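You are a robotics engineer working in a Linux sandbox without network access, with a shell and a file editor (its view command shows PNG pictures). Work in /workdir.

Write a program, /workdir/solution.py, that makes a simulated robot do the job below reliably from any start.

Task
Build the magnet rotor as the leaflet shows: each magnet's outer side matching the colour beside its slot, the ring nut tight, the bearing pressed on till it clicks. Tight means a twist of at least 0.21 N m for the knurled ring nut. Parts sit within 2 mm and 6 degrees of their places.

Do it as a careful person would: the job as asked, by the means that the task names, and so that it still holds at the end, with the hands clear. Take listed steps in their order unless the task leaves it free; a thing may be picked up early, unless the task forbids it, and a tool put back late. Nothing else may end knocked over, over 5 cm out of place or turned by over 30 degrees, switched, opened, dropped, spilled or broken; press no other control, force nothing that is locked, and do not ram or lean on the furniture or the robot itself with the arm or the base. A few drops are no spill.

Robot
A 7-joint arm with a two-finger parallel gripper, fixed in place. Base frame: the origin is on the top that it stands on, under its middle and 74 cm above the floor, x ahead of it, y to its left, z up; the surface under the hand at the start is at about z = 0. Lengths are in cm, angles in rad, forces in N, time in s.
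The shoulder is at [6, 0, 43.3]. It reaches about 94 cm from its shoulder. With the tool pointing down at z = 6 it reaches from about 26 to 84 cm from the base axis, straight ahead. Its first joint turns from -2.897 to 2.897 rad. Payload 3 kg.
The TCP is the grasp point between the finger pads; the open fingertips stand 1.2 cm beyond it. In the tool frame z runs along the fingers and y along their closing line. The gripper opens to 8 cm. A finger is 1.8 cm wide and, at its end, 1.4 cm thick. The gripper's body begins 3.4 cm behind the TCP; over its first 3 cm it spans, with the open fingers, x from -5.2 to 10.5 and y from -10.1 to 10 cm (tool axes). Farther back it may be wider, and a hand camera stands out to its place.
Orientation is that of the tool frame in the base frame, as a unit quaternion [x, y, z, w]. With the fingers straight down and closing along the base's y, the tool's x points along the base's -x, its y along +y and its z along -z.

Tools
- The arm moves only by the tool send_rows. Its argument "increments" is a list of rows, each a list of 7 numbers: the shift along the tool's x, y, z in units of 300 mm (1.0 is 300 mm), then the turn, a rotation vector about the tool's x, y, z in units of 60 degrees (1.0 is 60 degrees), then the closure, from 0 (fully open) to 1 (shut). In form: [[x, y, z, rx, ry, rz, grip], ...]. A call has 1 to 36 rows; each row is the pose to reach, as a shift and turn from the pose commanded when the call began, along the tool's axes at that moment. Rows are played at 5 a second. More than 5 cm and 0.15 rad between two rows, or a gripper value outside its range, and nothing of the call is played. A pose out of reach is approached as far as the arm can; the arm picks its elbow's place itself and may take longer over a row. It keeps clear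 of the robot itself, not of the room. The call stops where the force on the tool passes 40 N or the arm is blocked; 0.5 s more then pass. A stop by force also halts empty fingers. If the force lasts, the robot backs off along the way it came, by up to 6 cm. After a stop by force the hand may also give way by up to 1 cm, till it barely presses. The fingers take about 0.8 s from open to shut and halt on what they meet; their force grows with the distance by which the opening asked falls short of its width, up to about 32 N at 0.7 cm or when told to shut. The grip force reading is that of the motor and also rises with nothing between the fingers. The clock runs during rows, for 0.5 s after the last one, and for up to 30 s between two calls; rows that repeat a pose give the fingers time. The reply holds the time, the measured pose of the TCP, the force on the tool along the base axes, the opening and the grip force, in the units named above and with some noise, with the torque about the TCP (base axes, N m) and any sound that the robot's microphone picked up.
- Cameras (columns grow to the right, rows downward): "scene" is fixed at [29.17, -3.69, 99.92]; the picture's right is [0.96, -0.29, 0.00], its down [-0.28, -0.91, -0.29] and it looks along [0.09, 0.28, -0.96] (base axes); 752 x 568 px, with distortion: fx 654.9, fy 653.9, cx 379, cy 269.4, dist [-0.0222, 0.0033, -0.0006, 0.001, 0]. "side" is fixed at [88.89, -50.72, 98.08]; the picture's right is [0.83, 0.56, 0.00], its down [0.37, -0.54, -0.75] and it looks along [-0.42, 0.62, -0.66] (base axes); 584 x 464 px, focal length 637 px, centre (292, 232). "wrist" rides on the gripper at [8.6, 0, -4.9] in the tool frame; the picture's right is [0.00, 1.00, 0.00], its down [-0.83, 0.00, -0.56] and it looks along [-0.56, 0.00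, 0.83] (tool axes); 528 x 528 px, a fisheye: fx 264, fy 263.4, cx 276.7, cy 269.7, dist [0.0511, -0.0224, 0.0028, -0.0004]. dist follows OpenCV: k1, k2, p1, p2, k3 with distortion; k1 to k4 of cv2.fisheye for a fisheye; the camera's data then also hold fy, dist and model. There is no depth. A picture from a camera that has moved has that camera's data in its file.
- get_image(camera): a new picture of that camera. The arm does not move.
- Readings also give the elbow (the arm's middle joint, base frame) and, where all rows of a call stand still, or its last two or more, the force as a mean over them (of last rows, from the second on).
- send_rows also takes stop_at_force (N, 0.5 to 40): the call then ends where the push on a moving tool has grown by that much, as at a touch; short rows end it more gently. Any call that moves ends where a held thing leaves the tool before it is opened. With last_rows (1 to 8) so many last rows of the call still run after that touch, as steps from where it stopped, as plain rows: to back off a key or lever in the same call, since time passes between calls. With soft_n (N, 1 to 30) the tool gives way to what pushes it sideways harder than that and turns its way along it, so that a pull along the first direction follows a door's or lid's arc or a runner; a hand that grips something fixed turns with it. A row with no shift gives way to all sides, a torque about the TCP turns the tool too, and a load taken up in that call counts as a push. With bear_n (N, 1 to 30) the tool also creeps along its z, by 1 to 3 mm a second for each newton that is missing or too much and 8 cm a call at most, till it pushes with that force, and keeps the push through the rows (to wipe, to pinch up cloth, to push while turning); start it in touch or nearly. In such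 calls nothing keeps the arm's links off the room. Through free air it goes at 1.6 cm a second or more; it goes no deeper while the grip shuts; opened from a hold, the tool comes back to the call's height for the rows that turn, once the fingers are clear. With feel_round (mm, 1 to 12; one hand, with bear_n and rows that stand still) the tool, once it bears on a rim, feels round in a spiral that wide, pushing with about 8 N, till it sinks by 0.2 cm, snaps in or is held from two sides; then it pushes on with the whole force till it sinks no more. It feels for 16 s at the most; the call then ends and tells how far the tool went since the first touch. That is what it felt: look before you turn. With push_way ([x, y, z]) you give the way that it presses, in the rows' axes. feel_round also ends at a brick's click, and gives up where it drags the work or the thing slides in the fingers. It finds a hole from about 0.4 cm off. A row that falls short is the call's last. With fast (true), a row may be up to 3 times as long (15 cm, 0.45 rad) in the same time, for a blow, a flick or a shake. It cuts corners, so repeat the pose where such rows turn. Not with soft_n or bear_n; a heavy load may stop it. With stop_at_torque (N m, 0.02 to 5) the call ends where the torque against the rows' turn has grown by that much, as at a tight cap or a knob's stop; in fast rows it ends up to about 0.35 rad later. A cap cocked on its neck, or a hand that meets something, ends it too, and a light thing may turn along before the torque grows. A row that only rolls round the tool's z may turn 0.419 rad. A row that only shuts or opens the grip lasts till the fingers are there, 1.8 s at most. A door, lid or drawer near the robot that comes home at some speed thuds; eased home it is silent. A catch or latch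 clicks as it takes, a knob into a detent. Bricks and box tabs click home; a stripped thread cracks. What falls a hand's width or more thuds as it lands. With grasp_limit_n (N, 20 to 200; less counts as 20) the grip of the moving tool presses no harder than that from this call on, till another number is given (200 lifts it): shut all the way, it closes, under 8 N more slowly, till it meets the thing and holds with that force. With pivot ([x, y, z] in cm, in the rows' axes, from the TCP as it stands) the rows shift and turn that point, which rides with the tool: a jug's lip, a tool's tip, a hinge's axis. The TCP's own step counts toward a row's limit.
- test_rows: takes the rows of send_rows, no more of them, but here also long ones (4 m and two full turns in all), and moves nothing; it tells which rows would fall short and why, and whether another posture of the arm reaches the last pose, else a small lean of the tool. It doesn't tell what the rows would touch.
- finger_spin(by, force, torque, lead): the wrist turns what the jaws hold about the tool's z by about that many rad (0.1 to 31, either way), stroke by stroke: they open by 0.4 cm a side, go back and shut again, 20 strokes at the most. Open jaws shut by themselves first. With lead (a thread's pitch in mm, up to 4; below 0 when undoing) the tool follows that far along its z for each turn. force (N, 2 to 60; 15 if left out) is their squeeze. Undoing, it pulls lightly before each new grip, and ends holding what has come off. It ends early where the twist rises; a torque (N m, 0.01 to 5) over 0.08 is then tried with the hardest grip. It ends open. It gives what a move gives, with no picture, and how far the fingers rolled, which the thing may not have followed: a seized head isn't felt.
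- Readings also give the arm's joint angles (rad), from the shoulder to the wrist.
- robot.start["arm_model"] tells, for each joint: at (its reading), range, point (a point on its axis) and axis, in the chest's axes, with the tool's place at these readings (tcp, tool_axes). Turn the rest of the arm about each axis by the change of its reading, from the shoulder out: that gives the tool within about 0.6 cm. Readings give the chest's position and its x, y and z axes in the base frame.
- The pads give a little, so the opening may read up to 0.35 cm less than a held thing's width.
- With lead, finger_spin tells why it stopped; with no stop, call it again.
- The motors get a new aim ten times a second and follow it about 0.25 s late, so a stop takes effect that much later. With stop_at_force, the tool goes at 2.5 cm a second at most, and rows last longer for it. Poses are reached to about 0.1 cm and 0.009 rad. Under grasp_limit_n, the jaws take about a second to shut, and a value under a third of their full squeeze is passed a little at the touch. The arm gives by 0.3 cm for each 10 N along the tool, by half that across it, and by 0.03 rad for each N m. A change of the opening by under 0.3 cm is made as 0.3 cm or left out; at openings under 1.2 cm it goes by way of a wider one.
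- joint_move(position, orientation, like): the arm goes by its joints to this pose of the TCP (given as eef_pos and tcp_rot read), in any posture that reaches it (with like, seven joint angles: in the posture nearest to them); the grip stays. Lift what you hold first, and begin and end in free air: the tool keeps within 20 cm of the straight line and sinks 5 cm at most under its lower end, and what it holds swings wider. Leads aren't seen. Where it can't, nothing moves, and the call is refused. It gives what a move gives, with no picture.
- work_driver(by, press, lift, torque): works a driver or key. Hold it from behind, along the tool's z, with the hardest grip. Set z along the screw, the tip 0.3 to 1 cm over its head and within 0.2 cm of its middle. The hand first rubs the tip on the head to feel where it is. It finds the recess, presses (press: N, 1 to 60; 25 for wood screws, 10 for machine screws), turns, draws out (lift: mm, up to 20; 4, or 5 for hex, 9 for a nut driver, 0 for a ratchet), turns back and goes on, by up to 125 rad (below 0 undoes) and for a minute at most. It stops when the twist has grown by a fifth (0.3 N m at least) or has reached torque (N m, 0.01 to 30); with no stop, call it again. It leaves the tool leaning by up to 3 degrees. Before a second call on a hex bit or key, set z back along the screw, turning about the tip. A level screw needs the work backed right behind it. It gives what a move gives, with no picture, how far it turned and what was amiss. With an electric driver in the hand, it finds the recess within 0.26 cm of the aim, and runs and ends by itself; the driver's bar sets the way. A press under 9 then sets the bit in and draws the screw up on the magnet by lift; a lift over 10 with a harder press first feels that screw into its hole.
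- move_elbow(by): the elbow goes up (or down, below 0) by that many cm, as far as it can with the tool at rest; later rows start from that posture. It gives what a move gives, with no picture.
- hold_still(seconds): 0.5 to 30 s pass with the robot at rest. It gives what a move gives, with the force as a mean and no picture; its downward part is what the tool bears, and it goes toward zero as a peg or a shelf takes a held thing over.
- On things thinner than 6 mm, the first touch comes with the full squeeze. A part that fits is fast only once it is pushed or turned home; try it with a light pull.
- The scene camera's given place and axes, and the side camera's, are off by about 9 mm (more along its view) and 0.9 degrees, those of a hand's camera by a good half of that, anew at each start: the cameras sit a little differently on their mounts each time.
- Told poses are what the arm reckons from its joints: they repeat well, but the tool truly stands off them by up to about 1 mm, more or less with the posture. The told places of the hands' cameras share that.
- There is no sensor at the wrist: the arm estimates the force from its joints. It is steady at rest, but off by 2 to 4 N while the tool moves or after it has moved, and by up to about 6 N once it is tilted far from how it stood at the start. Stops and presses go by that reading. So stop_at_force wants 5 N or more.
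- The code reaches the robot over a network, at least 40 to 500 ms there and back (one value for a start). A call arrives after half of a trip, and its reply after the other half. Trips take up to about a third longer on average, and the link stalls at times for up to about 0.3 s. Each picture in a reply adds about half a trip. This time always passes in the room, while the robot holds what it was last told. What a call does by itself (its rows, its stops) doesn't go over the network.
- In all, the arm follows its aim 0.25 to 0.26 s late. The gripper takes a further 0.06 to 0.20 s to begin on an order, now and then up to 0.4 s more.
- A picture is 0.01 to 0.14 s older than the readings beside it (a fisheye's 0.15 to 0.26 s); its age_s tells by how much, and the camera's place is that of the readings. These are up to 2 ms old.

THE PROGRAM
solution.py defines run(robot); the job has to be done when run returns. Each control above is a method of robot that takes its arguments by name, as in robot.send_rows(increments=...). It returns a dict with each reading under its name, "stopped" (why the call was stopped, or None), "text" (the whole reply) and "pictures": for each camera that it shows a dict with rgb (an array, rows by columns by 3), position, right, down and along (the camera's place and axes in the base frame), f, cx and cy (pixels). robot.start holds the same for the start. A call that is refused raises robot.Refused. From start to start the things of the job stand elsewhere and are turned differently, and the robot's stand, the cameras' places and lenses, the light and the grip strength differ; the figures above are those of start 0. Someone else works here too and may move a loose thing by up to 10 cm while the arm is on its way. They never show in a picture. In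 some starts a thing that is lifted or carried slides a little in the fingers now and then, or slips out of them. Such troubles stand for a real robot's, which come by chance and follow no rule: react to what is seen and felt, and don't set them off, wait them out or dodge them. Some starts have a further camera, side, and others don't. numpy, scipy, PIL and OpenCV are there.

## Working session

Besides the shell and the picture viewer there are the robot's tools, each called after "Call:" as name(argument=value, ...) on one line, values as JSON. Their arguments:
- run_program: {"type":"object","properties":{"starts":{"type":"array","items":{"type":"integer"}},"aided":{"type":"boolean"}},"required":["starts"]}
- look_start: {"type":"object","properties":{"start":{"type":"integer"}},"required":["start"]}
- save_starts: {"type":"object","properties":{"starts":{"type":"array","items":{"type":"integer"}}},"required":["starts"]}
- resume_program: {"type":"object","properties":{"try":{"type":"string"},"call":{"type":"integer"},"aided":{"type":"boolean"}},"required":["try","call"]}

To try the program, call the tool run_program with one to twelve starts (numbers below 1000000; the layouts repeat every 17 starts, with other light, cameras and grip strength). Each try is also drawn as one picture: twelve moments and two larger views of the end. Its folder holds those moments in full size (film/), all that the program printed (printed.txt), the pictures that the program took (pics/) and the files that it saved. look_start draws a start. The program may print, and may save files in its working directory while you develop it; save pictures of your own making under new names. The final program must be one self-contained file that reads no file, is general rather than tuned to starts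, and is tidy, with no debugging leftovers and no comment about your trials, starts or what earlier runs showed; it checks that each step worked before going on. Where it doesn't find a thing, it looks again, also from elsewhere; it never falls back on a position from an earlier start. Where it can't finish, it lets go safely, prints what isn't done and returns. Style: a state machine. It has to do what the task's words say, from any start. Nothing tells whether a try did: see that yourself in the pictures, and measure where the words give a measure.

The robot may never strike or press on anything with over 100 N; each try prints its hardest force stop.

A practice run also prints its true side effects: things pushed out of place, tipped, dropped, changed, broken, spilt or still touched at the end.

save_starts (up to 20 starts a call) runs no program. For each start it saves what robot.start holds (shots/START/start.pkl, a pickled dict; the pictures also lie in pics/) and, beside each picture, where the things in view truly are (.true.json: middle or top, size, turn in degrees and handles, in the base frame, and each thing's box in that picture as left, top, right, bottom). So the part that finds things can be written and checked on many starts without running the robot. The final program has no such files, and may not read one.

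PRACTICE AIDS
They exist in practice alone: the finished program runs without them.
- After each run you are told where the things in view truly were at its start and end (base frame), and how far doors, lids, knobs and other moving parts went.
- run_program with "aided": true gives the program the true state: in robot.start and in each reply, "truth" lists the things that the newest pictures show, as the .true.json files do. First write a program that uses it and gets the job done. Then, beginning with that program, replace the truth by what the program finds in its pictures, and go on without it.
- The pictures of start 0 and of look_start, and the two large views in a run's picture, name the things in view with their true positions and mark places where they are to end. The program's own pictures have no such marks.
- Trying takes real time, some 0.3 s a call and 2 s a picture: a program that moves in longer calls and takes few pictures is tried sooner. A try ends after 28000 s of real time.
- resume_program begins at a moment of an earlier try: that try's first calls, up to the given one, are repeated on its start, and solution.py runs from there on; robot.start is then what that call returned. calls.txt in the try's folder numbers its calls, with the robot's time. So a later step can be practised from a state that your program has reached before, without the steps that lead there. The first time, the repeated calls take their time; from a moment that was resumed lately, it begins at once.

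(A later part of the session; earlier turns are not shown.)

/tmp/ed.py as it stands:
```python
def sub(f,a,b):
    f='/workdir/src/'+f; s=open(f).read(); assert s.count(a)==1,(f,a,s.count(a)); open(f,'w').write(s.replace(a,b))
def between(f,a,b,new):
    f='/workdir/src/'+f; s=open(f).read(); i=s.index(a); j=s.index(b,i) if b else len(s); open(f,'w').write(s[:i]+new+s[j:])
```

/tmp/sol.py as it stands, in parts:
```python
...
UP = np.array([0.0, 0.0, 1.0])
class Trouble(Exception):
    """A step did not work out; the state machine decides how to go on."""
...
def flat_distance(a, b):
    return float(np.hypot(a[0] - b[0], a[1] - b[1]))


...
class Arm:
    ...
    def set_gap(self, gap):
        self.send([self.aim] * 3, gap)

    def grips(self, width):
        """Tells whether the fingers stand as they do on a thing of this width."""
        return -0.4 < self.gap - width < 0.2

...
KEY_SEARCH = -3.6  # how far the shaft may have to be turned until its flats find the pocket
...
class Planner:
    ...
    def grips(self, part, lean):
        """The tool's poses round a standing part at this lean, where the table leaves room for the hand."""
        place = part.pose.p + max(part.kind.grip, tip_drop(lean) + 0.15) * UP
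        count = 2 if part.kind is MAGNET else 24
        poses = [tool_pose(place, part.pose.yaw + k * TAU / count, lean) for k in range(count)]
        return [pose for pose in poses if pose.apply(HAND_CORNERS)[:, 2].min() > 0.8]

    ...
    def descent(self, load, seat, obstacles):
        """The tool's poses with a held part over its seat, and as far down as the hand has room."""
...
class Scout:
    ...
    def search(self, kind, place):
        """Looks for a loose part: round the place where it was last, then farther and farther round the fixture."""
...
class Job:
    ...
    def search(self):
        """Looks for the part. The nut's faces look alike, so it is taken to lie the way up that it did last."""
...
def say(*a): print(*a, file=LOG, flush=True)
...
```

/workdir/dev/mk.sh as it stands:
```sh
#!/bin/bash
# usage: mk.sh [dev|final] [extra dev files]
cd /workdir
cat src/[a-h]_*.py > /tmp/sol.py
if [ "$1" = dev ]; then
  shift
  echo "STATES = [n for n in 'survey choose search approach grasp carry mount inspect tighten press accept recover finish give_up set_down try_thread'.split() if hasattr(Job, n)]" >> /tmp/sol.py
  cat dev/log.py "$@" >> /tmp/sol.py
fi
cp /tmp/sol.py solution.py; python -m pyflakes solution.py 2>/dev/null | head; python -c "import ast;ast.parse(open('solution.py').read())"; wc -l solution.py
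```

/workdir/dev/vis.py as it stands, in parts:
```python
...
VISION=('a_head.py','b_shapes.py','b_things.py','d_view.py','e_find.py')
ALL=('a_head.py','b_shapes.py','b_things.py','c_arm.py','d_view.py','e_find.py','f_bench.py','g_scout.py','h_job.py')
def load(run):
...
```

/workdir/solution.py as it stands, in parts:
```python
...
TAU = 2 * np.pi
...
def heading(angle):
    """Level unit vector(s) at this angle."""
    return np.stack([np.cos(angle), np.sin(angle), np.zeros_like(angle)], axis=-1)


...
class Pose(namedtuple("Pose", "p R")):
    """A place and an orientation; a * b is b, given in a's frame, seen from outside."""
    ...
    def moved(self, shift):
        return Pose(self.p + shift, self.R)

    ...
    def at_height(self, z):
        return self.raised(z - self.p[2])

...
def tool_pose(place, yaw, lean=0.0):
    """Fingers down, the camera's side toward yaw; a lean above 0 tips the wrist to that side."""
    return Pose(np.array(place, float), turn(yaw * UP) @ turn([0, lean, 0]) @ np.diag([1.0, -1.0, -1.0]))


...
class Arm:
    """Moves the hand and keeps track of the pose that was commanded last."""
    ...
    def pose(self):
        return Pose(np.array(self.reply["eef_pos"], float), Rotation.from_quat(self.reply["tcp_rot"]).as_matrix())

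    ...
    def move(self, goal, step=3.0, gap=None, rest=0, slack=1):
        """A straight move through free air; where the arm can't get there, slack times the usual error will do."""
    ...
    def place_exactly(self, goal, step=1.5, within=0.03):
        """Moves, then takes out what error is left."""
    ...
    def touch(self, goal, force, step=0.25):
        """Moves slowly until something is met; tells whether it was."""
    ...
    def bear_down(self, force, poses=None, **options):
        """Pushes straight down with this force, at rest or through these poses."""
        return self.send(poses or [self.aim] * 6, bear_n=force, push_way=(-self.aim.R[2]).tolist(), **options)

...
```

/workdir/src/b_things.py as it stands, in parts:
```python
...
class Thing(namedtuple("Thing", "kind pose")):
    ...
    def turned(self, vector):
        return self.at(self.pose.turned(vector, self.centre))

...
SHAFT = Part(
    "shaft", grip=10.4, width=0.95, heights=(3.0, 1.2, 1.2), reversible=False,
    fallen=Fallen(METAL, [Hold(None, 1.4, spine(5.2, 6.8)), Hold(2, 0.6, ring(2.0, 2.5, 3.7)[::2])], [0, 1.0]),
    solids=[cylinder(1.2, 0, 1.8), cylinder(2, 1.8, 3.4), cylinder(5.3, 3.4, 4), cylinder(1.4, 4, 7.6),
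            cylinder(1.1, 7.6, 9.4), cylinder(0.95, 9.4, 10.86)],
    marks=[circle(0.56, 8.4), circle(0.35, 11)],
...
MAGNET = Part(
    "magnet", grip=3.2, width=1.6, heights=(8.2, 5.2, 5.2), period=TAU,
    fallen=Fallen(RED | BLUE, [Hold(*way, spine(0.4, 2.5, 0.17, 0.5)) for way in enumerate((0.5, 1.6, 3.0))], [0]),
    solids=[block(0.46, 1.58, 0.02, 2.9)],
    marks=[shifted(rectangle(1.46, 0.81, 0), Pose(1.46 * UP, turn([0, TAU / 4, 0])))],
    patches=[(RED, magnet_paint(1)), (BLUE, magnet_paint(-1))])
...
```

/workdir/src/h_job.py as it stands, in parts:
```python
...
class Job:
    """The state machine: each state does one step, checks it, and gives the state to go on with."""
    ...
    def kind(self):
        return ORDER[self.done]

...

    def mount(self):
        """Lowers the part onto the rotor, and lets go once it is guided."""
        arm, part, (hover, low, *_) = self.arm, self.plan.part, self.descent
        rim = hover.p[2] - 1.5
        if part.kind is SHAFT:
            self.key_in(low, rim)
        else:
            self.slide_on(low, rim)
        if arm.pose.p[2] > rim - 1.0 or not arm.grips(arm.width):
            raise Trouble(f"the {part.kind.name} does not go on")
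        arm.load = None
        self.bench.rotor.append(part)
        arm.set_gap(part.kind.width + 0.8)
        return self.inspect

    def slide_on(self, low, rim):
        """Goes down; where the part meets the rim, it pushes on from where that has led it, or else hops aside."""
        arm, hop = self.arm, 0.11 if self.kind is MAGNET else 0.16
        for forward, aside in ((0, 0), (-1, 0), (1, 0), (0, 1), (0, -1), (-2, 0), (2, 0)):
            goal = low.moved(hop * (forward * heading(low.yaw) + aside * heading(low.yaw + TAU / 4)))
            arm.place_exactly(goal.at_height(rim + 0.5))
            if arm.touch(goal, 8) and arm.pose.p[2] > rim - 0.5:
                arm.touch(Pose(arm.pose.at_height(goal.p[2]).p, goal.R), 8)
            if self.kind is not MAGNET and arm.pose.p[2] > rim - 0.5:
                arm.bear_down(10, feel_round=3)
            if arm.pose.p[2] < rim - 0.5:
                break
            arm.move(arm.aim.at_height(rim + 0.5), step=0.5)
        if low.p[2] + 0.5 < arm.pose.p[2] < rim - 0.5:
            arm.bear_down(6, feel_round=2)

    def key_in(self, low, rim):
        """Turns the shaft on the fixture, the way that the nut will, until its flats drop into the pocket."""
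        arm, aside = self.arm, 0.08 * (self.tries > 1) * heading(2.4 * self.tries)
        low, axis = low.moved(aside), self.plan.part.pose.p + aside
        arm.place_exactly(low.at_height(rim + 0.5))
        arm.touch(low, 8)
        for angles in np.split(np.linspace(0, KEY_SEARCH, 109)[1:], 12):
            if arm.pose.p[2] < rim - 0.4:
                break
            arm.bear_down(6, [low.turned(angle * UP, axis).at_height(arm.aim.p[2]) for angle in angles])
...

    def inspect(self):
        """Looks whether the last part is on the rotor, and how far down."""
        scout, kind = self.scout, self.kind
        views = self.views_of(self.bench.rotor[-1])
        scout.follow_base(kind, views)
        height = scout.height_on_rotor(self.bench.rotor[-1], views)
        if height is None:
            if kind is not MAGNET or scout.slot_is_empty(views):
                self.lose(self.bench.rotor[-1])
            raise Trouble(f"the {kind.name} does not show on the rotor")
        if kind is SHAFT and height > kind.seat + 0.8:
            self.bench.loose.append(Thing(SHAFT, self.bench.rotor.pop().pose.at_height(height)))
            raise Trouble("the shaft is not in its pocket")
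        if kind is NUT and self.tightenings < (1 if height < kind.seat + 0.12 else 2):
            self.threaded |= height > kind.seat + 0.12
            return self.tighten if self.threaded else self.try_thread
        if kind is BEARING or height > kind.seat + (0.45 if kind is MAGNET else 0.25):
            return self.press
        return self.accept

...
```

```bash
cd /workdir && cat > /tmp/probe2.py <<'E'

def run(robot):
    arm = Arm(robot); arm.gap_asked = 0.0
    def state():
        r = robot.get_image(camera='wrist')
        m = min((t for t in r['truth'] if 'magnet' in t['name']), key=lambda t: np.linalg.norm(np.array(t['centre']) - arm.pose.p), default=None)
        c = [t for t in r['truth'] if 'core' in t['name']]
        return f"tilt {m.get('tilt')} dz {arm.pose.p[2] - m['centre'][2]:.2f} core {c and c[0]['yaw']}"
    low = tool_pose([48.01, 24.0, 9.8], np.pi); rim = 11.42
    fw, sd = heading(low.yaw), heading(low.yaw + TAU / 4)
    def attempt(f, a, way):
        goal = low.moved(f * fw + a * sd)
        arm.place_exactly(goal.at_height(rim + 0.5))
        log = []
        if arm.touch(goal, 8 if way == 'A' else 6) and arm.pose.p[2] > rim - 0.5:
            log.append(arm.pose.p.round(2).tolist())
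            if way == 'A':
                arm.touch(Pose(arm.pose.at_height(goal.p[2]).p, goal.R), 8)
            elif way == 'B':
                for leg in (np.linspace(0, 0.2, 9), np.linspace(0.2, 0, 5), np.linspace(0, -0.2, 9)):
                    if arm.pose.p[2] < rim - 0.35: break
                    arm.bear_down(4, [goal.moved(d * fw).at_height(arm.aim.p[2]) for d in leg[1:]])
                    log.append(arm.pose.p.round(2).tolist())
            elif way == 'C':
                arm.bear_down(5, feel_round=2)
        ok = arm.pose.p[2] < rim - 0.35
        log.append(arm.pose.p.round(2).tolist())
        s = state()
        if ok: arm.aim = arm.pose; arm.touch(low.at_height(10.2), 8)
        arm.move(arm.pose.at_height(rim + 0.5), step=0.5)
        return ok, log, s
    for way, offs in (('A', [(0, 0), (0.06, 0), (0.12, 0), (0.18, 0), (-0.06, 0), (-0.12, 0), (-0.18, 0), (0, 0.07), (0, -0.07), (0, 0.14), (0, -0.14)]),
                      ('B', [(0.14, 0), (-0.14, 0), (0.2, 0), (-0.2, 0), (0.12, 0.1), (-0.12, -0.1)]),
                      ('C', [(0.14, 0), (-0.14, 0), (0.2, 0), (-0.2, 0), (0.12, 0.1), (-0.12, -0.1)])):
        for f, a in offs:
            ok, log, s = attempt(f, a, way)
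            print(way, f, a, 'IN' if ok else 'no', *log, s)
            if not ok:
                for g in (0, 0.08, -0.08, 0.16, -0.16):
                    ok, log, s = attempt(g, 0, 'A')
                    if ok: break
                if g or not ok: print('   reset', g, ok, s)
                if not ok: return
E
cat src/[a-c]_*.py /tmp/probe2.py > solution.py
```

```text
(no output)
```

Call:
resume_program(try="034_start122", call=171, aided=true)

```text
start 122: the program ran to its end; ended at 590 s after 244 calls; force stops 0; side effects: pole magnet3 is still touched; picture: runs/037_start122/film.png
truly, at the start (base frame, cm): rotor shaft middle [20.9, 32.6, 5.5], turned 102.0 degrees; balancing plate middle [33.3, 8.1, 0.4], turned 128.0 degrees; slotted rotor core middle [58.0, 14.7, 1.5], turned -69.0 degrees; rotor magnet middle [65.0, 21.0, 1.9], turned 0.0 degrees; rotor magnet middle [68.2, 21.0, 1.9], turned -180.0 degrees; rotor magnet middle [71.4, 21.0, 1.9], turned -180.0 degrees; rotor magnet middle [74.6, 21.0, 1.9], turned 0.0 degrees; rotor magnet middle [77.8, 21.0, 1.9], turned -180.0 degrees; rotor magnet middle [81.0, 21.0, 1.9], turned 0.0 degrees; knurled ring nut middle [60.7, 38.1, 0.6], turned 93.0 degrees; rotor bearing middle [71.8, 28.7, 0.4], turned 67.0 degrees; leaflet middle [55.2, 56.1, 13.3], turned 5.0 degrees
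truly, at the end (base frame, cm): rotor shaft middle [50.0, 24.0, 6.7], turned 180.0 degrees; balancing plate middle [33.3, 8.1, 0.4], turned 128.0 degrees; slotted rotor core middle [50.0, 24.0, 6.7], turned -59.0 degrees; rotor magnet middle [65.0, 21.0, 1.9], turned 0.0 degrees; rotor magnet middle [68.2, 21.0, 1.9], turned -180.0 degrees; rotor magnet middle [47.9, 24.0, 10.3], turned -180.0 degrees; rotor magnet middle [74.6, 21.0, 1.9], turned 0.0 degrees; rotor magnet middle [52.1, 24.0, 6.7], turned 180.0 degrees; rotor magnet middle [81.0, 21.0, 1.9], turned 0.0 degrees; knurled ring nut middle [60.7, 38.1, 0.6], turned 93.0 degrees; rotor bearing middle [71.8, 28.7, 0.4], turned 67.0 degrees; leaflet middle [55.2, 56.1, 13.3], turned 5.0 degrees
A 0 0 no [48.06, 24.07, 11.35] [48.05, 24.06, 11.34] tilt 2 dz 1.74 core -60.0
A 0.06 0 IN [47.99, 24.01, 9.81] tilt 1 dz 1.71 core -61.0
A 0.12 0 IN [47.92, 23.99, 9.79] tilt 1 dz 1.69 core -60.0
A 0.18 0 IN [47.87, 23.98, 9.78] tilt 1 dz 1.78 core -61.0
A -0.06 0 IN [48.05, 24.0, 11.36] [48.01, 24.02, 9.76] tilt 2 dz 1.76 core -61.0
A -0.12 0 no [48.15, 24.01, 11.34] [48.14, 24.01, 11.31] tilt 4 dz 1.71 core -60.0
A -0.18 0 no [48.32, 24.03, 11.41] [48.27, 24.02, 11.41] tilt 3 dz 1.71 core -60.0
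A 0 0.07 IN [47.99, 23.96, 9.86] tilt 3 dz 1.76 core -60.0
A 0 -0.07 IN [48.12, 24.03, 11.32] [48.0, 24.06, 9.82] tilt 2 dz 1.72 core -60.0
A 0 0.14 IN [48.03, 23.9, 9.95] tilt 3 dz 1.75 core -60.0
A 0 -0.14 no [48.02, 24.12, 11.37] [48.02, 24.15, 11.36] tilt 5 dz 1.66 core -60.0
B 0.14 0 IN [47.93, 24.02, 9.8] tilt 2 dz 1.70 core -60.0
B -0.14 0 IN [48.2, 23.97, 11.36] [47.93, 24.04, 11.09] [48.11, 23.96, 10.99] [48.11, 23.96, 10.99] tilt 2 dz 1.69 core -60.0
B 0.2 0 no [47.75, 23.97, 11.34] [47.66, 24.02, 11.35] [47.7, 24.04, 11.36] [48.02, 23.97, 11.1] [48.02, 23.97, 11.1] tilt 3 dz 1.70 core -60.0
B -0.2 0 IN [48.27, 24.06, 11.34] [47.95, 23.95, 10.94] [47.95, 23.95, 10.94] tilt 5 dz 1.64 core -60.0
B 0.12 0.1 IN [47.91, 23.92, 9.94] tilt 2 dz 1.64 core -60.0
B -0.12 -0.1 no [48.08, 24.07, 11.25] [47.96, 24.11, 11.22] [48.03, 24.06, 11.2] [48.3, 24.15, 11.29] [48.3, 24.15, 11.29] tilt 3 dz 1.59 core -60.0
C 0.14 0 IN [47.9, 23.95, 9.83] tilt 2 dz 1.63 core -60.0
C -0.14 0 IN [48.15, 24.03, 11.3] [48.04, 23.99, 9.9] tilt 3 dz 1.60 core -60.0
C 0.2 0 IN [47.8, 24.02, 11.31] [47.92, 24.06, 9.4] tilt 2 dz 1.60 core -60.0
C -0.2 0 IN [48.21, 24.06, 11.33] [47.94, 24.1, 9.39] tilt 1 dz 1.59 core -61.0
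C 0.12 0.1 IN [47.96, 23.98, 9.8] tilt 1 dz 1.60 core -59.0
C -0.12 -0.1 IN [48.19, 24.2, 11.28] [47.99, 24.06, 9.4] tilt 2 dz 1.60 core -60.0
```

```bash
cd /workdir && cp /tmp/final_033.py solution.py
```

```text
(no output)
```

```bash
cd /workdir && grep -n "SLOT_RADIUS =" src/*.py; cat > dev/t33.py <<'E'
import re,glob,collections,numpy as np
A=lambda s:np.array([float(x) for x in s.split()])
R=[];H=[]
for f in sorted(glob.glob('runs/0[23]*/log.txt')):
    if int(f[5:8])<24: continue
    L=open(f).read().split('\n')
    for i,l in enumerate(L):
        if l.startswith('[mount] magnet'):
            core=A(re.search(r"top \[(.*?)\]",L[i-1])[1]) if 'base core' in L[i-1] else None
            j=i+1; T=[]
            while not L[j].startswith('['):
                m=re.search(r"#(\d+) .*stop_at_force.* p \[(.*?)\] F",L[j])
                if m: T.append((int(m[1]),np.array(eval(m[2])),'stopped' in L[j]))
                j+=1
            if core is None or T[-1][2] or not L[j].startswith('[inspect'): continue
            hops=sum(1 for a,b in zip(T,T[1:]) if b[0]-a[0]>1)
            r=lambda p:np.linalg.norm((p-core)[:2])
            R.append((hops,len(T),r(T[0][1]),r(T[-1][1])))
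R=np.array(R)
for name,m in (('direct',R[:,1]==1),('second',(R[:,0]==0)&(R[:,1]==2)),('hopped',R[:,0]>0)):
    print(name,m.sum(),'first r',R[m,2].mean().round(3),R[m,2].std().round(3),'final r',R[m,3].mean().round(3),R[m,3].std().round(3),'outward',(R[m,3]>R[m,2]).sum())
E
python dev/t33.py; grep -h -A16 "def slide_on" runs/01[0-9]*/solution.py runs/00[5-9]*/solution.py 2>/dev/null | grep -i "feel_round\|MAGNET" | sort | uniq -c
```

```text
src/b_things.py:157:SLOT_RADIUS = 2.05
direct 126 first r 2.068 0.036 final r 2.068 0.036 outward 0
second 17 first r 2.073 0.045 final r 2.071 0.034 outward 8
hopped 28 first r 2.056 0.043 final r 2.12 0.077 outward 24
     27                 arm.bear_down(10, feel_round=3)
     29             arm.bear_down(6, feel_round=2)
      1             arm.bear_down(6, feel_round=3)
     27             if self.kind is not MAGNET and arm.pose.p[2] > rim - 0.5:
     29         arm, hop = self.arm, 0.11 if self.kind is MAGNET else 0.16
```

```bash
cd /workdir && cat > dev/t34.py <<'E'
import re,glob,collections,numpy as np
C=collections.defaultdict(collections.Counter)
for f in sorted(glob.glob('runs/0[123]*/log.txt')):
    if int(f[5:8])<14: continue
    L=open(f).read().split('\n')
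    for i,l in enumerate(L):
        m=re.match(r'\[mount\] (core|plate|ring nut|bearing|shaft)',l)
        if m:
            j=i+1; s=''
            while j<len(L) and not L[j].startswith('['):
                if 'stop_at_force' in L[j]: s+='t'
                elif 'feel_round' in L[j]: s+='F'
                elif 'TROUBLE' in L[j]: s+='X'
                j+=1
            C[m[1]][s]+=1
for k,v in C.items(): print(k,dict(v))
E
python dev/t34.py; sed -n '/^def fit(/,/^def /p' src/[de]_*.py | head -50; sed -n '1,25p' dev/t28.py
```

```text
shaft {'t': 79, 'tX': 16}
core {'t': 63}
plate {'t': 53, 'tF': 1}
ring nut {'t': 54, 'tF': 2, 'ttFttFttFttFttFttFttFX': 3}
bearing {'tttttttX': 1, 't': 8, 'tF': 3, 'ttF': 33, 'tt': 3, 'ttFttFttFttFttFttFFX': 1}
def fit(thing, views, twists, others=()):
    """Moves a thing along the twists until its edges lie on the pictures'; also gives how well they do."""
    def place(amounts):
        return displaced(thing.pose, amounts @ twists)

    def outlines_at(amounts):
        outlines = (Outline(view, thing.at(place(amounts)), others) for view in views)
        return [outline for outline in outlines if len(outline.edges) > 10]

    def best_of(trials):
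        poses = [place(trial) for trial in trials]
        score = sum(outline.sharpness(np.array([outline.drawn(pose) for pose in poses])).sum(axis=1)
                    for outline in outlines)
        score *= 1 + likeness(thing, views, others, poses)
        return trials[np.argmax(score * (1 - 0.01 * (trials ** 2).sum(axis=1)))]

    def misfits(amounts):
        pose = place(amounts)
        return np.concatenate([outline.weights * outline.misfit(pose) for outline in outlines] + [0.3 * amounts])

    amounts, unit = np.zeros(len(twists)), np.eye(len(twists))
    outlines, ladder = outlines_at(amounts), np.linspace(-2, 2, 21)
    if not outlines:
        return thing, 0.0
    amounts = best_of(np.array([a * unit[0] + b * unit[1] for a in ladder for b in ladder]))
    for direction in unit[::-1]:
        amounts = best_of(amounts + np.outer(ladder, direction))
    for reach in (3.0, 2.0, 1.5):
        outlines = outlines_at(amounts) or outlines
        for outline in outlines:
            outline.snap(place(amounts), reach)
        amounts = least_squares(misfits, amounts, loss="cauchy", f_scale=0.5).x
    agreement = np.concatenate([outline.agreement(place(amounts)) for outline in outlines])
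    return thing.at(place(amounts)), float(agreement.mean())


def fit_mount(fixture, sightings, others=()):
# offline: lying shaft from identify views / search views.  usage: t28.py [variant code]
import sys; exec(open('/workdir/dev/vis.py').read()); build(*ALL)
import os, multiprocessing as mp
exec(sys.argv[1] if len(sys.argv)>1 else '')
def cases():
    out=[]
    for run in sorted(os.path.basename(os.path.dirname(f)) for f in glob.glob('/workdir/runs/*/shots.pkl')):
        if run.startswith('018_start21') or not os.path.exists(f'/workdir/runs/{run}/log.txt'): continue
        L=open(f'/workdir/runs/{run}/log.txt').read().split('\n'); last=[]; n=0; ns=0; seen=set()
        for i,l in enumerate(L):
            m=re.match(r'  shot (\d+)',l)
            if m: last.append(int(m[1]))
            m=re.match(r'  sightings shaft n(\d+)',l)
            if m and 'stray' in L[i+1]:
                t=re.search(r'true \((\[.*\]), (\d+)\)',L[i+1])
                if not t or int(t[2])<20: continue
                c=np.array(eval(t[1])); k=int(m[1])
                if 'half 3 ' in L[i+1]: out.append(('id',run,last[-k:],c,int(t[2])))
                elif 'half 20 ' in L[i+1] and (t[1],) not in seen: seen.add((t[1],)); out.append(('near',run,last[-k:],c,int(t[2])))
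    return out
CACHE={}
def one(case):
    kind,run,ids,c,tilt=case
    if run not in CACHE: CACHE.clear(); CACHE[run]=load(run)
    S=CACHE[run]; views=[S[i]['view'] for i in ids]; things=[t for t in S[ids[-1]]['things'] if t.kind is not SHAFT]
```

```bash
cd /workdir && grep -h "stopped: " runs/0[23]*/log.txt | sed -e 's/.*stopped: //; s/stopped in row [0-9]*: //; s/[0-9.]\+/N/g' | cut -c1-90 | sort | uniq -c | sort -rn | head -14; grep -B3 -n "passed\|over 40\|too high\|limit" runs/0[23]*/log.txt | cut -c1-230 | head -30
```

```text
    458 the force on the tool changed by as much as was asked; the commanded pose now lies on the 
     35 the twist at the wrist rose to the torque asked for fingers rolled: N
     34 it sank and bears again, or is held from two sides; the commanded pose is now the measured
     29 the held thing left the tool; the commanded pose is now the measured one
     11 the held thing left the tool; the commanded pose is now the measured one heard: thud
      5 the held thing left the tool; the commanded pose is now the measured one goal [N N N  ] ya
      1 the held thing left the tool; the commanded pose is now the measured one goal [N N N] yaw 
      1 the held thing left the tool; the commanded pose is now the measured one goal [N N  N ] ya
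      1 the held thing left the tool; the commanded pose is now the measured one goal [N N   N ] y
      1 the held thing left the tool; the commanded pose is now the measured one goal [N  N N  ] y
      1 the held thing left the tool; the commanded pose is now the measured one goal [N  -N N  ] 
      1 it turns too hard, or the strokes slip, at about N N m fingers rolled: N
```

```bash
cd /workdir && for s in 120 121 122 123 124 125 126 127 128 129 130 131; do echo -n "$s: "; grep -B1 finger_spin runs/033_start$s/calls.txt | awk '/finger_spin/{printf "#%s %.0fs  ", $1, $2-p} {p=$2}'; echo; done; grep -h finger_spin runs/034*/log.txt | cut -c1-220
```

```text
120: #419 64s  #422 62s  #424 36s  
121: #437 64s  #440 62s  #443 35s  
122: #519 64s  #521 62s  #525 36s  
123: #301 64s  #303 62s  #306 50s  
124: #350 64s  #352 62s  #357 35s  
125: #540 63s  #544 61s  #550 37s  
126: #356 64s  #358 62s  #360 37s  
127: #308 62s  #314 62s  #316 36s  
128: #391 63s  #393 62s  #396 36s  
129: #302 64s  #306 62s  #308 37s  
130: #362 64s  #365 61s  #367 35s  
131: #363 65s  #366 61s  #370 37s  
    #634 t1158 finger_spin {'by': 25, 'force': 15, 'torque': 0.3, 'lead': 1.0} p [23.96, -35.0, 10.72] F [-0.4, -0.6, -0.5] gap 4.21 fingers rolled: 18.326
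    #637 t1221 finger_spin {'by': 25, 'force': 15, 'torque': 0.3, 'lead': 1.0} p [23.97, -34.99, 10.43] F [0.1, -0.7, -0.8] gap 4.21 fingers rolled: 15.708
    #640 t1260 finger_spin {'by': 25, 'force': 15, 'torque': 0.3, 'lead': 1.0} p [23.93, -35.03, 10.71] F [1.0, 0.6, -0.3] gap 4.21 stopped: the twist at the wrist rose to the torque asked for fingers rolled: 4.677
    #362 t657 finger_spin {'by': 25, 'force': 15, 'torque': 0.3, 'lead': 1.0} p [39.96, 33.98, 10.75] F [0.2, 0.2, 0.4] gap 4.18 fingers rolled: 17.977
    #367 t722 finger_spin {'by': 25, 'force': 15, 'torque': 0.3, 'lead': 1.0} p [39.96, 33.95, 10.47] F [-0.5, -1.0, 0.3] gap 4.18 fingers rolled: 15.708
    #369 t760 finger_spin {'by': 25, 'force': 15, 'torque': 0.3, 'lead': 1.0} p [39.91, 33.96, 10.61] F [-0.4, 0.4, 0.3] gap 4.18 stopped: the twist at the wrist rose to the torque asked for fingers rolled: 4.224
    #886 t1382 finger_spin {'by': 25, 'force': 15, 'torque': 0.3, 'lead': 1.0} p [49.97, 23.94, 10.81] F [0.0, 0.0, -0.9] gap 4.22 fingers rolled: 18.151
    #889 t1446 finger_spin {'by': 25, 'force': 15, 'torque': 0.3, 'lead': 1.0} p [50.02, 24.02, 10.46] F [0.0, 0.0, 0.6] gap 4.22 fingers rolled: 15.708
    #892 t1484 finger_spin {'by': 25, 'force': 15, 'torque': 0.3, 'lead': 1.0} p [49.99, 23.98, 10.64] F [0.4, -0.1, 0.3] gap 4.19 stopped: the twist at the wrist rose to the torque asked for fingers rolled: 4.241
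    #335 t611 finger_spin {'by': 25, 'force': 15, 'torque': 0.3, 'lead': 1.0} p [40.03, 34.04, 10.67] F [0.4, 0.2, -0.4] gap 4.21 fingers rolled: 17.977
    #337 t674 finger_spin {'by': 25, 'force': 15, 'torque': 0.3, 'lead': 1.0} p [40.04, 33.92, 10.55] F [0.9, 0.7, -0.4] gap 4.21 fingers rolled: 15.708
    #339 t710 finger_spin {'by': 25, 'force': 15, 'torque': 0.3, 'lead': 1.0} p [40.04, 34.0, 10.79] F [0.1, 0.4, -1.4] gap 4.24 stopped: the twist at the wrist rose to the torque asked for fingers rolled: 4.677
```

```bash
cd /workdir && cp -r src /tmp/src_033 && grep -n "SLOT_RADIUS" src/*.py && python - <<'E'
exec(open('/tmp/ed.py').read())
sub('b_things.py','SLOT_RADIUS = 2.05','SLOT_RADIUS = 2.08')
between('h_job.py','    def mount(self):','    def inspect(self):','''    def mount(self):
        """Lowers the part onto the rotor, a little to one side on further tries, and lets go once it is guided."""
        arm, part, (hover, low, *_) = self.arm, self.plan.part, self.descent
        rim, aside = hover.p[2] - 1.5, 0.08 * (self.tries > 1) * heading(2.4 * self.tries)
        arm.place_exactly(low.moved(aside).at_height(rim + 0.5))
        arm.touch(low.moved(aside), 8)
        if part.kind is SHAFT:
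            self.key_in(low.moved(aside), rim, part.pose.p + aside)
        else:
            self.slide_on(low, rim)
        beside = part.kind is MAGNET and flat_distance(arm.pose.p, low.p) > 0.3
        if arm.pose.p[2] > rim - 1.0 or beside or not arm.grips(arm.width):
            raise Trouble(f"the {part.kind.name} does not go on")
        arm.load = None
        self.bench.rotor.append(part)
        arm.set_gap(part.kind.width + 0.8)
        return self.inspect

    def slide_on(self, low, rim):
        """Where the part has met the rim, pushes on from where that has led it, and then feels round for the way."""
        arm, (force, width) = self.arm, (5, 2) if self.kind is MAGNET else (10, 3)
        if arm.pose.p[2] > rim - 0.5:
            arm.touch(Pose(arm.pose.at_height(low.p[2]).p, low.R), 8)
        if arm.pose.p[2] > rim - 0.5:
            arm.bear_down(force, feel_round=width)
        if low.p[2] + 0.5 < arm.pose.p[2] < rim - 0.5:
            arm.bear_down(6, feel_round=2)

    def key_in(self, low, rim, axis):
        """Turns the shaft on the fixture, the way that the nut will, until its flats drop into the pocket."""
        arm = self.arm
        for angles in np.split(np.linspace(0, KEY_SEARCH, 109)[1:], 12):
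            if arm.pose.p[2] < rim - 0.4:
                break
            arm.bear_down(6, [low.turned(angle * UP, axis).at_height(arm.aim.p[2]) for angle in angles])
        for force in (6, 6, 10):
            if arm.pose.p[2] > low.p[2] + 0.15:
                arm.bear_down(force)

''')
E
sed -n '/def mount/,/def inspect/p' src/h_job.py | tail -8; cat dev/short.py | head -20
cat > dev/miss.py <<'E'

# practice only: spoils the aim at each magnet's slot, so that the search for it is exercised; ends after the magnets
_rng = np.random.default_rng(5)
_mount = Job.mount
def mount(self):
    if self.kind is MAGNET and self.tries == 1:
        low = self.descent[1]
        off = _rng.choice([-1, 1]) * _rng.uniform(0.1, 0.18) * heading(low.yaw) + _rng.uniform(-0.1, 0.1) * heading(low.yaw + TAU / 4)
        say('  SPOILT', off); self.descent = [p.moved(off) for p in self.descent]
    return _mount(self)
Job.mount = mount
_accept = Job.accept
def accept(self):
    nxt = _accept(self)
    return self.finish if self.done == 8 else nxt
Job.accept = accept
E
dev/mk.sh dev dev/miss.py
```

```text
src/b_things.py:157:SLOT_RADIUS = 2.05
src/b_things.py:175:    marks=[circle(0.78, 3), repeated(rectangle(0.29, 0.84, 3), [SLOT_RADIUS, 0, 0], 6),
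src/f_bench.py:51:            return [upright(base.p, base.yaw + slot * TAU / 6) * upright([SLOT_RADIUS, 0, 0], slot * np.pi)]
            if arm.pose.p[2] < rim - 0.4:
                break
            arm.bear_down(6, [low.turned(angle * UP, axis).at_height(arm.aim.p[2]) for angle in angles])
        for force in (6, 6, 10):
            if arm.pose.p[2] > low.p[2] + 0.15:
                arm.bear_down(force)

    def inspect(self):

Job.PATIENCE = 2
def prepare(job):
    acc = Job.accept
    def accept(self):
        n = acc(self); return self.finish if self.done >= 2 else n
    Job.accept = accept
2100 solution.py
```

Call:
run_program(starts=[120,122,123,124,127,130], aided=true)

```text
start 120: the program ran to its end; ended at 635 s after 342 calls; force stops 0; side effects: none; picture: runs/038_start120/film.png
truly, at the start (base frame, cm): rotor shaft middle [30.4, -12.0, 5.5], turned -73.0 degrees; balancing plate middle [30.2, 0.0, 0.4], turned 58.0 degrees; slotted rotor core middle [26.6, -22.0, 1.5], turned -85.0 degrees; rotor magnet middle [21.0, -50.0, 1.9], turned -90.0 degrees; rotor magnet middle [21.0, -53.2, 1.9], turned 90.0 degrees; rotor magnet middle [21.0, -56.4, 1.9], turned 90.0 degrees; rotor magnet middle [21.0, -59.6, 1.9], turned -90.0 degrees; rotor magnet middle [21.0, -62.8, 1.9], turned 90.0 degrees; rotor magnet middle [21.0, -66.0, 1.9], turned -90.0 degrees; knurled ring nut middle [22.5, -40.7, 0.6], turned 147.0 degrees; rotor bearing middle [38.9, -58.8, 0.4], turned 3.0 degrees
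truly, at the end (base frame, cm): rotor shaft middle [24.0, -35.0, 6.7], turned -90.0 degrees; balancing plate middle [30.2, 0.0, 0.4], turned 58.0 degrees; slotted rotor core middle [24.0, -35.0, 6.7], turned -154.0 degrees; rotor magnet middle [22.1, -35.9, 6.7], turned -154.0 degrees; rotor magnet middle [25.9, -34.0, 6.7], turned -153.0 degrees; rotor magnet middle [23.9, -37.1, 6.7], turned 87.0 degrees; rotor magnet middle [25.8, -36.1, 6.7], turned -33.0 degrees; rotor magnet middle [24.2, -32.9, 6.7], turned 87.0 degrees; rotor magnet middle [22.3, -33.8, 6.7], turned -33.0 degrees; knurled ring nut middle [22.5, -40.7, 0.6], turned 147.0 degrees; rotor bearing middle [38.9, -58.8, 0.4], turned 3.0 degrees; leaflet middle [55.8, -36.9, 13.3], turned -84.0 degrees
  (0) mount: the shaft does not go on
  (0) mount: the shaft does not go on
  (5) mount: the magnet does not go on
  (5) mount: the magnet does not go on
The rotor is built.
time 634.9

start 122: the program ran to its end; ended at 577 s after 375 calls; force stops 0; side effects: none; picture: runs/038_start122/film.png
truly, at the start (base frame, cm): rotor shaft middle [20.9, 32.6, 5.5], turned 102.0 degrees; balancing plate middle [33.3, 8.1, 0.4], turned 128.0 degrees; slotted rotor core middle [58.0, 14.7, 1.5], turned -69.0 degrees; rotor magnet middle [65.0, 21.0, 1.9], turned 0.0 degrees; rotor magnet middle [68.2, 21.0, 1.9], turned -180.0 degrees; rotor magnet middle [71.4, 21.0, 1.9], turned -180.0 degrees; rotor magnet middle [74.6, 21.0, 1.9], turned 0.0 degrees; rotor magnet middle [77.8, 21.0, 1.9], turned -180.0 degrees; rotor magnet middle [81.0, 21.0, 1.9], turned 0.0 degrees; knurled ring nut middle [60.7, 38.1, 0.6], turned 93.0 degrees; rotor bearing middle [71.8, 28.7,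 0.4], turned 67.0 degrees; leaflet middle [55.2, 56.1, 13.3], turned 5.0 degrees
truly, at the end (base frame, cm): rotor shaft middle [50.0, 24.0, 6.7], turned 179.0 degrees; balancing plate middle [33.3, 8.1, 0.4], turned 128.0 degrees; slotted rotor core middle [50.0, 24.0, 6.7], turned -122.0 degrees; rotor magnet middle [47.9, 24.1, 6.7], turned -1.0 degrees; rotor magnet middle [49.1, 25.9, 6.7], turned 117.0 degrees; rotor magnet middle [51.1, 25.8, 6.7], turned -122.0 degrees; rotor magnet middle [52.1, 24.0, 6.7], turned -2.0 degrees; rotor magnet middle [48.9, 22.3, 6.7], turned -121.0 degrees; rotor magnet middle [51.0, 22.2, 6.7], turned 118.0 degrees; knurled ring nut middle [60.7, 38.1, 0.6], turned 93.0 degrees; rotor bearing middle [71.8, 28.7, 0.4], turned 67.0 degrees; leaflet middle [55.2, 56.1, 13.3], turned 5.0 degrees
  (1) approach: the core is not where it was
  (2) grasp: the arm was stopped: stopped in row 4: the held thing left the tool; the commanded pose is now the measured one
The rotor is built.
time 577.2

start 123: the program ran to its end; ended at 404 s after 234 calls; force stops 0; side effects: none; picture: runs/038_start123/film.png
truly, at the start (base frame, cm): rotor shaft middle [40.5, 19.5, 5.5], turned -150.0 degrees; balancing plate middle [10.2, 34.6, 0.4], turned -1.0 degrees; slotted rotor core middle [57.2, 42.7, 1.5], turned -81.0 degrees; rotor magnet middle [55.0, 31.0, 1.9], turned 0.0 degrees; rotor magnet middle [58.2, 31.0, 1.9], turned -180.0 degrees; rotor magnet middle [61.4, 31.0, 1.9], turned -180.0 degrees; rotor magnet middle [64.6, 31.0, 1.9], turned 0.0 degrees; rotor magnet middle [67.8, 31.0, 1.9], turned -180.0 degrees; rotor magnet middle [71.0, 31.0, 1.9], turned 0.0 degrees; knurled ring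 nut middle [49.3, 37.6, 0.6], turned -30.0 degrees; rotor bearing middle [70.6, 36.6, 0.4], turned -32.0 degrees; leaflet middle [51.9, 57.9, 13.3], turned 1.0 degrees
truly, at the end (base frame, cm): rotor shaft middle [40.0, 34.0, 6.7], turned 1.0 degrees; balancing plate middle [10.2, 34.6, 0.4], turned -1.0 degrees; slotted rotor core middle [39.9, 34.0, 6.7], turned -116.0 degrees; rotor magnet middle [41.1, 32.3, 6.7], turned 122.0 degrees; rotor magnet middle [38.8, 35.8, 6.7], turned 124.0 degrees; rotor magnet middle [40.9, 35.9, 6.7], turned -118.0 degrees; rotor magnet middle [37.9, 33.9, 6.7], turned 3.0 degrees; rotor magnet middle [39.0, 32.2, 6.7], turned -118.0 degrees; rotor magnet middle [42.0, 34.1, 6.7], turned 2.0 degrees; knurled ring nut middle [49.3, 37.6, 0.6], turned -30.0 degrees; rotor bearing middle [70.6, 36.6, 0.4], turned -32.0 degrees; leaflet middle [51.9, 57.9, 13.3], turned 1.0 degrees
The rotor is built.
time 404.2

start 124: the program ran to its end; ended at 476 s after 264 calls; force stops 0; side effects: none; picture: runs/038_start124/film.png
truly, at the start (base frame, cm): rotor shaft middle [44.9, 5.0, 5.5], turned -154.0 degrees; balancing plate middle [57.0, 5.6, 0.4], turned -60.0 degrees; slotted rotor core middle [37.8, 16.0, 1.5], turned 163.0 degrees; rotor magnet middle [60.8, -17.0, 1.9], turned -45.0 degrees; rotor magnet middle [63.1, -19.2, 1.9], turned 135.0 degrees; rotor magnet middle [65.3, -21.5, 1.9], turned 135.0 degrees; rotor magnet middle [67.6, -23.8, 1.9], turned -45.0 degrees; rotor magnet middle [69.9, -26.0, 1.9], turned 135.0 degrees; rotor magnet middle [72.1, -28.3, 1.9], turned -45.0 degrees; knurled ring nut middle [59.6, -10.1, 0.6], turned -131.0 degrees; rotor bearing middle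 [76.1, -13.1, 0.4], turned -19.0 degrees; leaflet middle [81.4, 6.8, 13.3], turned -49.0 degrees
truly, at the end (base frame, cm): rotor shaft middle [52.3, -4.3, 6.7], turned 133.0 degrees; balancing plate middle [57.0, 5.6, 0.4], turned -60.0 degrees; slotted rotor core middle [52.3, -4.2, 6.7], turned 135.0 degrees; rotor magnet middle [51.7, -6.3, 6.7], turned -105.0 degrees; rotor magnet middle [52.8, -2.2, 6.7], turned -105.0 degrees; rotor magnet middle [50.8, -2.8, 6.7], turned 135.0 degrees; rotor magnet middle [50.3, -4.8, 6.7], turned 15.0 degrees; rotor magnet middle [53.8, -5.7, 6.7], turned 135.0 degrees; rotor magnet middle [54.3, -3.7, 6.7], turned 15.0 degrees; knurled ring nut middle [59.6, -10.1, 0.6], turned -131.0 degrees; rotor bearing middle [76.1, -13.1, 0.4], turned -19.0 degrees; leaflet middle [81.4, 6.8, 13.3], turned -49.0 degrees
The rotor is built.
time 476.3

start 127: the program ran to its end; ended at 525 s after 278 calls; force stops 0; side effects: none; picture: runs/038_start127/film.png
truly, at the start (base frame, cm): rotor shaft middle [53.5, -4.1, 5.5], turned 153.0 degrees; balancing plate middle [33.9, 22.6, 0.4], turned -63.0 degrees; slotted rotor core middle [33.7, -7.6, 1.5], turned 147.0 degrees; rotor magnet middle [53.7, -24.0, 1.9], turned -45.0 degrees; rotor magnet middle [56.0, -26.3, 1.9], turned 135.0 degrees; rotor magnet middle [58.3, -28.6, 1.9], turned 135.0 degrees; rotor magnet middle [60.5, -30.8, 1.9], turned -45.0 degrees; rotor magnet middle [62.8, -33.1, 1.9], turned 135.0 degrees; rotor magnet middle [65.1, -35.4, 1.9], turned -45.0 degrees; knurled ring nut middle [63.2, -21.2, 0.6], turned -52.0 degrees; rotor bearing middle [72.7, -20.6, 0.4], turned -87.0 degrees
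truly, at the end (base frame, cm): rotor shaft middle [45.3, -11.3, 6.7], turned 133.0 degrees; balancing plate middle [33.9, 22.6, 0.4], turned -63.0 degrees; slotted rotor core middle [45.3, -11.3, 6.7], turned 131.0 degrees; rotor magnet middle [45.9, -9.3, 6.7], turned -109.0 degrees; rotor magnet middle [44.6, -13.3, 6.7], turned -108.0 degrees; rotor magnet middle [43.9, -9.7, 6.7], turned 132.0 degrees; rotor magnet middle [47.3, -10.8, 6.7], turned 12.0 degrees; rotor magnet middle [46.7, -12.8, 6.7], turned 132.0 degrees; rotor magnet middle [43.2, -11.7, 6.7], turned 12.0 degrees; knurled ring nut middle [63.2, -21.2, 0.6], turned -52.0 degrees; rotor bearing middle [72.7, -20.6, 0.4], turned -87.0 degrees; leaflet middle [71.0, 8.1, 13.3], turned -52.0 degrees
  (2) mount: the magnet does not go on
The rotor is built.
time 524.4

start 130: the program ran to its end; ended at 490 s after 292 calls; force stops 0; side effects: none; picture: runs/038_start130/film.png
truly, at the start (base frame, cm): rotor shaft middle [38.5, 36.3, 5.5], turned -135.0 degrees; balancing plate middle [47.6, 20.2, 0.4], turned 75.0 degrees; slotted rotor core middle [32.6, 23.1, 1.5], turned 165.0 degrees; rotor magnet middle [52.3, 39.6, 1.9], turned 45.0 degrees; rotor magnet middle [54.6, 41.9, 1.9], turned -135.0 degrees; rotor magnet middle [56.9, 44.1, 1.9], turned -135.0 degrees; rotor magnet middle [59.1, 46.4, 1.9], turned 45.0 degrees; rotor magnet middle [61.4, 48.6, 1.9], turned -135.0 degrees; rotor magnet middle [63.6, 50.9, 1.9], turned 45.0 degrees; knurled ring nut middle [42.1, 41.1, 0.6], turned -39.0 degrees; rotor bearing middle [55.4, 57.3, 0.4], turned -125.0 degrees; leaflet middle [18.3, 49.7, 13.3], turned 32.0 degrees
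truly, at the end (base frame, cm): rotor shaft middle [39.6, 31.1, 6.7], turned -133.0 degrees; balancing plate middle [47.6, 20.2, 0.4], turned 75.0 degrees; slotted rotor core middle [39.6, 31.1, 6.7], turned 163.0 degrees; rotor magnet middle [39.1, 33.2, 6.7], turned -77.0 degrees; rotor magnet middle [40.1, 29.1, 6.7], turned -76.0 degrees; rotor magnet middle [41.6, 30.5, 6.7], turned 164.0 degrees; rotor magnet middle [41.1, 32.6, 6.7], turned 44.0 degrees; rotor magnet middle [37.6, 31.7, 6.7], turned 164.0 degrees; rotor magnet middle [38.1, 29.7, 6.7], turned 45.0 degrees; knurled ring nut middle [42.1, 41.1, 0.6], turned -39.0 degrees; rotor bearing middle [55.4, 57.3, 0.4], turned -125.0 degrees; leaflet middle [18.3, 49.7, 13.3], turned 32.0 degrees
  (0) mount: the shaft does not go on
The rotor is built.
time 489.5
```

```bash
cd /workdir && dev/mk.sh final && for s in 120 122 123 124 127 130; do echo "== $s"; awk '/^\[/{on=0} /^\[mount\] magnet/{on=1; printf "\n%s", $3} on&&/SPOILT/{printf " S"} on&&/send_rows/{match($0,/p \[[^]]*\]/); printf " %s%s", (/feel_round/?"F":"t"), substr($0,RSTART+2,RLENGTH-2); if(/feel_round/){match($0,/stopped: .*/); printf "(%s)", substr($0,RSTART+27,32)}} on&&/TROUBLE/{printf " XXX"}' runs/038_start$s/log.txt | tr -d ','; echo; done
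```

```text
1983 solution.py
== 120

2 t[24.01 -32.86 9.75]
3 t[24.09 -37.02 11.35] t[24.06 -37.07 11.3] F[24.06 -37.15 9.43](it sank and bears again or is h)
4 t[22.31 -33.95 11.26] t[22.3 -33.88 9.77]
5 t[25.87 -36.27 11.44] t[25.9 -36.31 11.42] F[25.92 -36.28 11.28](bear_n': 5 'feel_round': 2} p [) XXX
5 t[25.79 -36.33 11.37] t[25.86 -36.3 11.31] F[25.75 -36.28 11.21](bear_n': 5 'feel_round': 2} p [) XXX
5 t[25.85 -36.09 9.79]
6 t[25.94 -34.01 9.73]
7 t[22.18 -35.76 11.37] t[22.22 -35.81 11.22] F[22.14 -35.87 9.46](it sank and bears again or is h)
== 122

2 t[51.93 23.99 11.36] t[51.93 23.93 9.72]
3 t[47.76 24.0 9.77]
4 t[48.96 22.44 11.42] t[48.98 22.45 11.4] F[48.93 22.23 9.38](it sank and bears again or is h)
5 t[51.22 25.92 11.36] t[51.21 25.95 11.36] F[51.17 25.78 9.38](it sank and bears again or is h)
6 t[49.23 25.83 11.38] t[49.2 25.76 11.35] F[49.13 25.81 9.39](it sank and bears again or is h)
7 t[51.11 22.08 9.59]
== 123

2 t[38.86 32.22 9.71]
3 t[40.97 35.82 11.3] t[40.96 35.84 11.2] F[41.01 35.89 9.47](bear_n': 5 'feel_round': 2} p [)
4 t[42.16 34.22 9.71]
5 t[37.93 33.87 11.29] t[37.96 33.87 11.28] F[37.91 33.87 9.44](it sank and bears again or is h)
6 t[41.14 32.42 11.3] t[41.14 32.42 11.26] F[41.16 32.43 9.46](it sank and bears again or is h)
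7 t[38.67 36.03 11.41] t[38.63 35.98 11.4] F[38.8 35.75 9.48](it sank and bears again or is h)
== 124

2 t[54.22 -3.81 9.94]
3 t[50.1 -4.75 9.78]
4 t[53.8 -5.72 9.73]
5 t[50.85 -2.86 9.75]
6 t[52.84 -2.22 9.58]
7 t[51.74 -6.17 11.25] t[51.75 -6.17 11.26] F[51.72 -6.25 9.43](it sank and bears again or is h)
== 127

2 t[46.68 -12.81 11.39] t[46.74 -12.88 11.36] F[46.86 -13.03 9.47](it sank and bears again or is h) XXX
2 t[46.78 -13.05 9.73]
3 t[43.89 -9.81 9.72]
4 t[43.26 -11.71 11.28] t[43.28 -11.72 11.27] F[43.28 -11.85 9.45](it sank and bears again or is h)
5 t[47.57 -10.99 11.24] t[47.5 -10.96 9.74]
6 t[44.78 -13.28 11.27] t[44.76 -13.29 11.23] F[44.68 -13.37 9.48](it sank and bears again or is h)
7 t[45.96 -9.16 11.38] t[46.0 -9.11 11.38] F[45.98 -9.38 9.48](it sank and bears again or is h)
== 130

2 t[38.02 29.52 9.63]
3 t[40.91 32.59 11.24] t[40.84 32.53 9.69]
4 t[37.61 31.71 11.34] t[37.62 31.72 11.33] F[37.59 31.78 9.44](it sank and bears again or is h)
5 t[41.62 30.54 9.69]
6 t[40.12 29.08 11.21] t[40.12 29.13 11.23] F[40.02 29.02 9.44](bear_n': 5 'feel_round': 2} p [)
7 t[39.22 32.98 11.35] t[39.23 33.02 11.31] F[39.18 33.09 9.42](it sank and bears again or is h)
```

```bash
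cd /workdir && dev/mk.sh final && cp solution.py /tmp/final_039.py && cp -r src /tmp/src_039 && awk 'length>120{print "long: "FNR}' solution.py; grep -n -i "trial\b\|practice\|debug\|earlier\|truth\|open(\|pickle\|TODO" solution.py; sed -n 1,32p solution.py; python - <<'E'
import ast,re
s=open('/workdir/solution.py').read(); t=ast.parse(s)
names=[n.name for n in ast.walk(t) if isinstance(n,(ast.FunctionDef,ast.ClassDef))]
names+=[x.id for n in t.body if isinstance(n,ast.Assign) for a in n.targets for x in ast.walk(a) if isinstance(x,ast.Name)]
names+=[(a.asname or a.name) for n in t.body if isinstance(n,(ast.Import,ast.ImportFrom)) for a in n.names]
print('unused:',[n for n in set(names) if len(re.findall(r'\b'+re.escape(n)+r'\b',s))<2 and not n.startswith('__')])
E
```

```text
1983 solution.py
920:        poses = [place(trial) for trial in trials]
1568:        scores = [likeness(trial, views, others) - 0.2 * min(trial.pose.p[2] - kind.seat, 0.6) for trial in trials]
1574:            fits = [self.refit(trial, views, twists, others) for trial in (trials[::4] if kind is SHAFT else [seen])]
"""Builds the magnet rotor: shaft, core, six magnets, balancing plate, ring nut, bearing.

Lengths are in cm, angles in rad, forces in N; places are in the base frame unless said otherwise.
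"""
import re
import time
from collections import namedtuple
from functools import cached_property
from itertools import chain, islice, product

import cv2
import numpy as np
from scipy import ndimage
from scipy.optimize import least_squares
from scipy.spatial.transform import Rotation

TAU = 2 * np.pi
UP = np.array([0.0, 0.0, 1.0])


class Trouble(Exception):
    """A step did not work out; the state machine decides how to go on."""


# ---------------------------------------------------------------- geometry

def turn(vector):
    return Rotation.from_rotvec(vector).as_matrix()


def wrap(angle, period=TAU):
    return (angle + period / 2) % period - period / 2
unused: []
```

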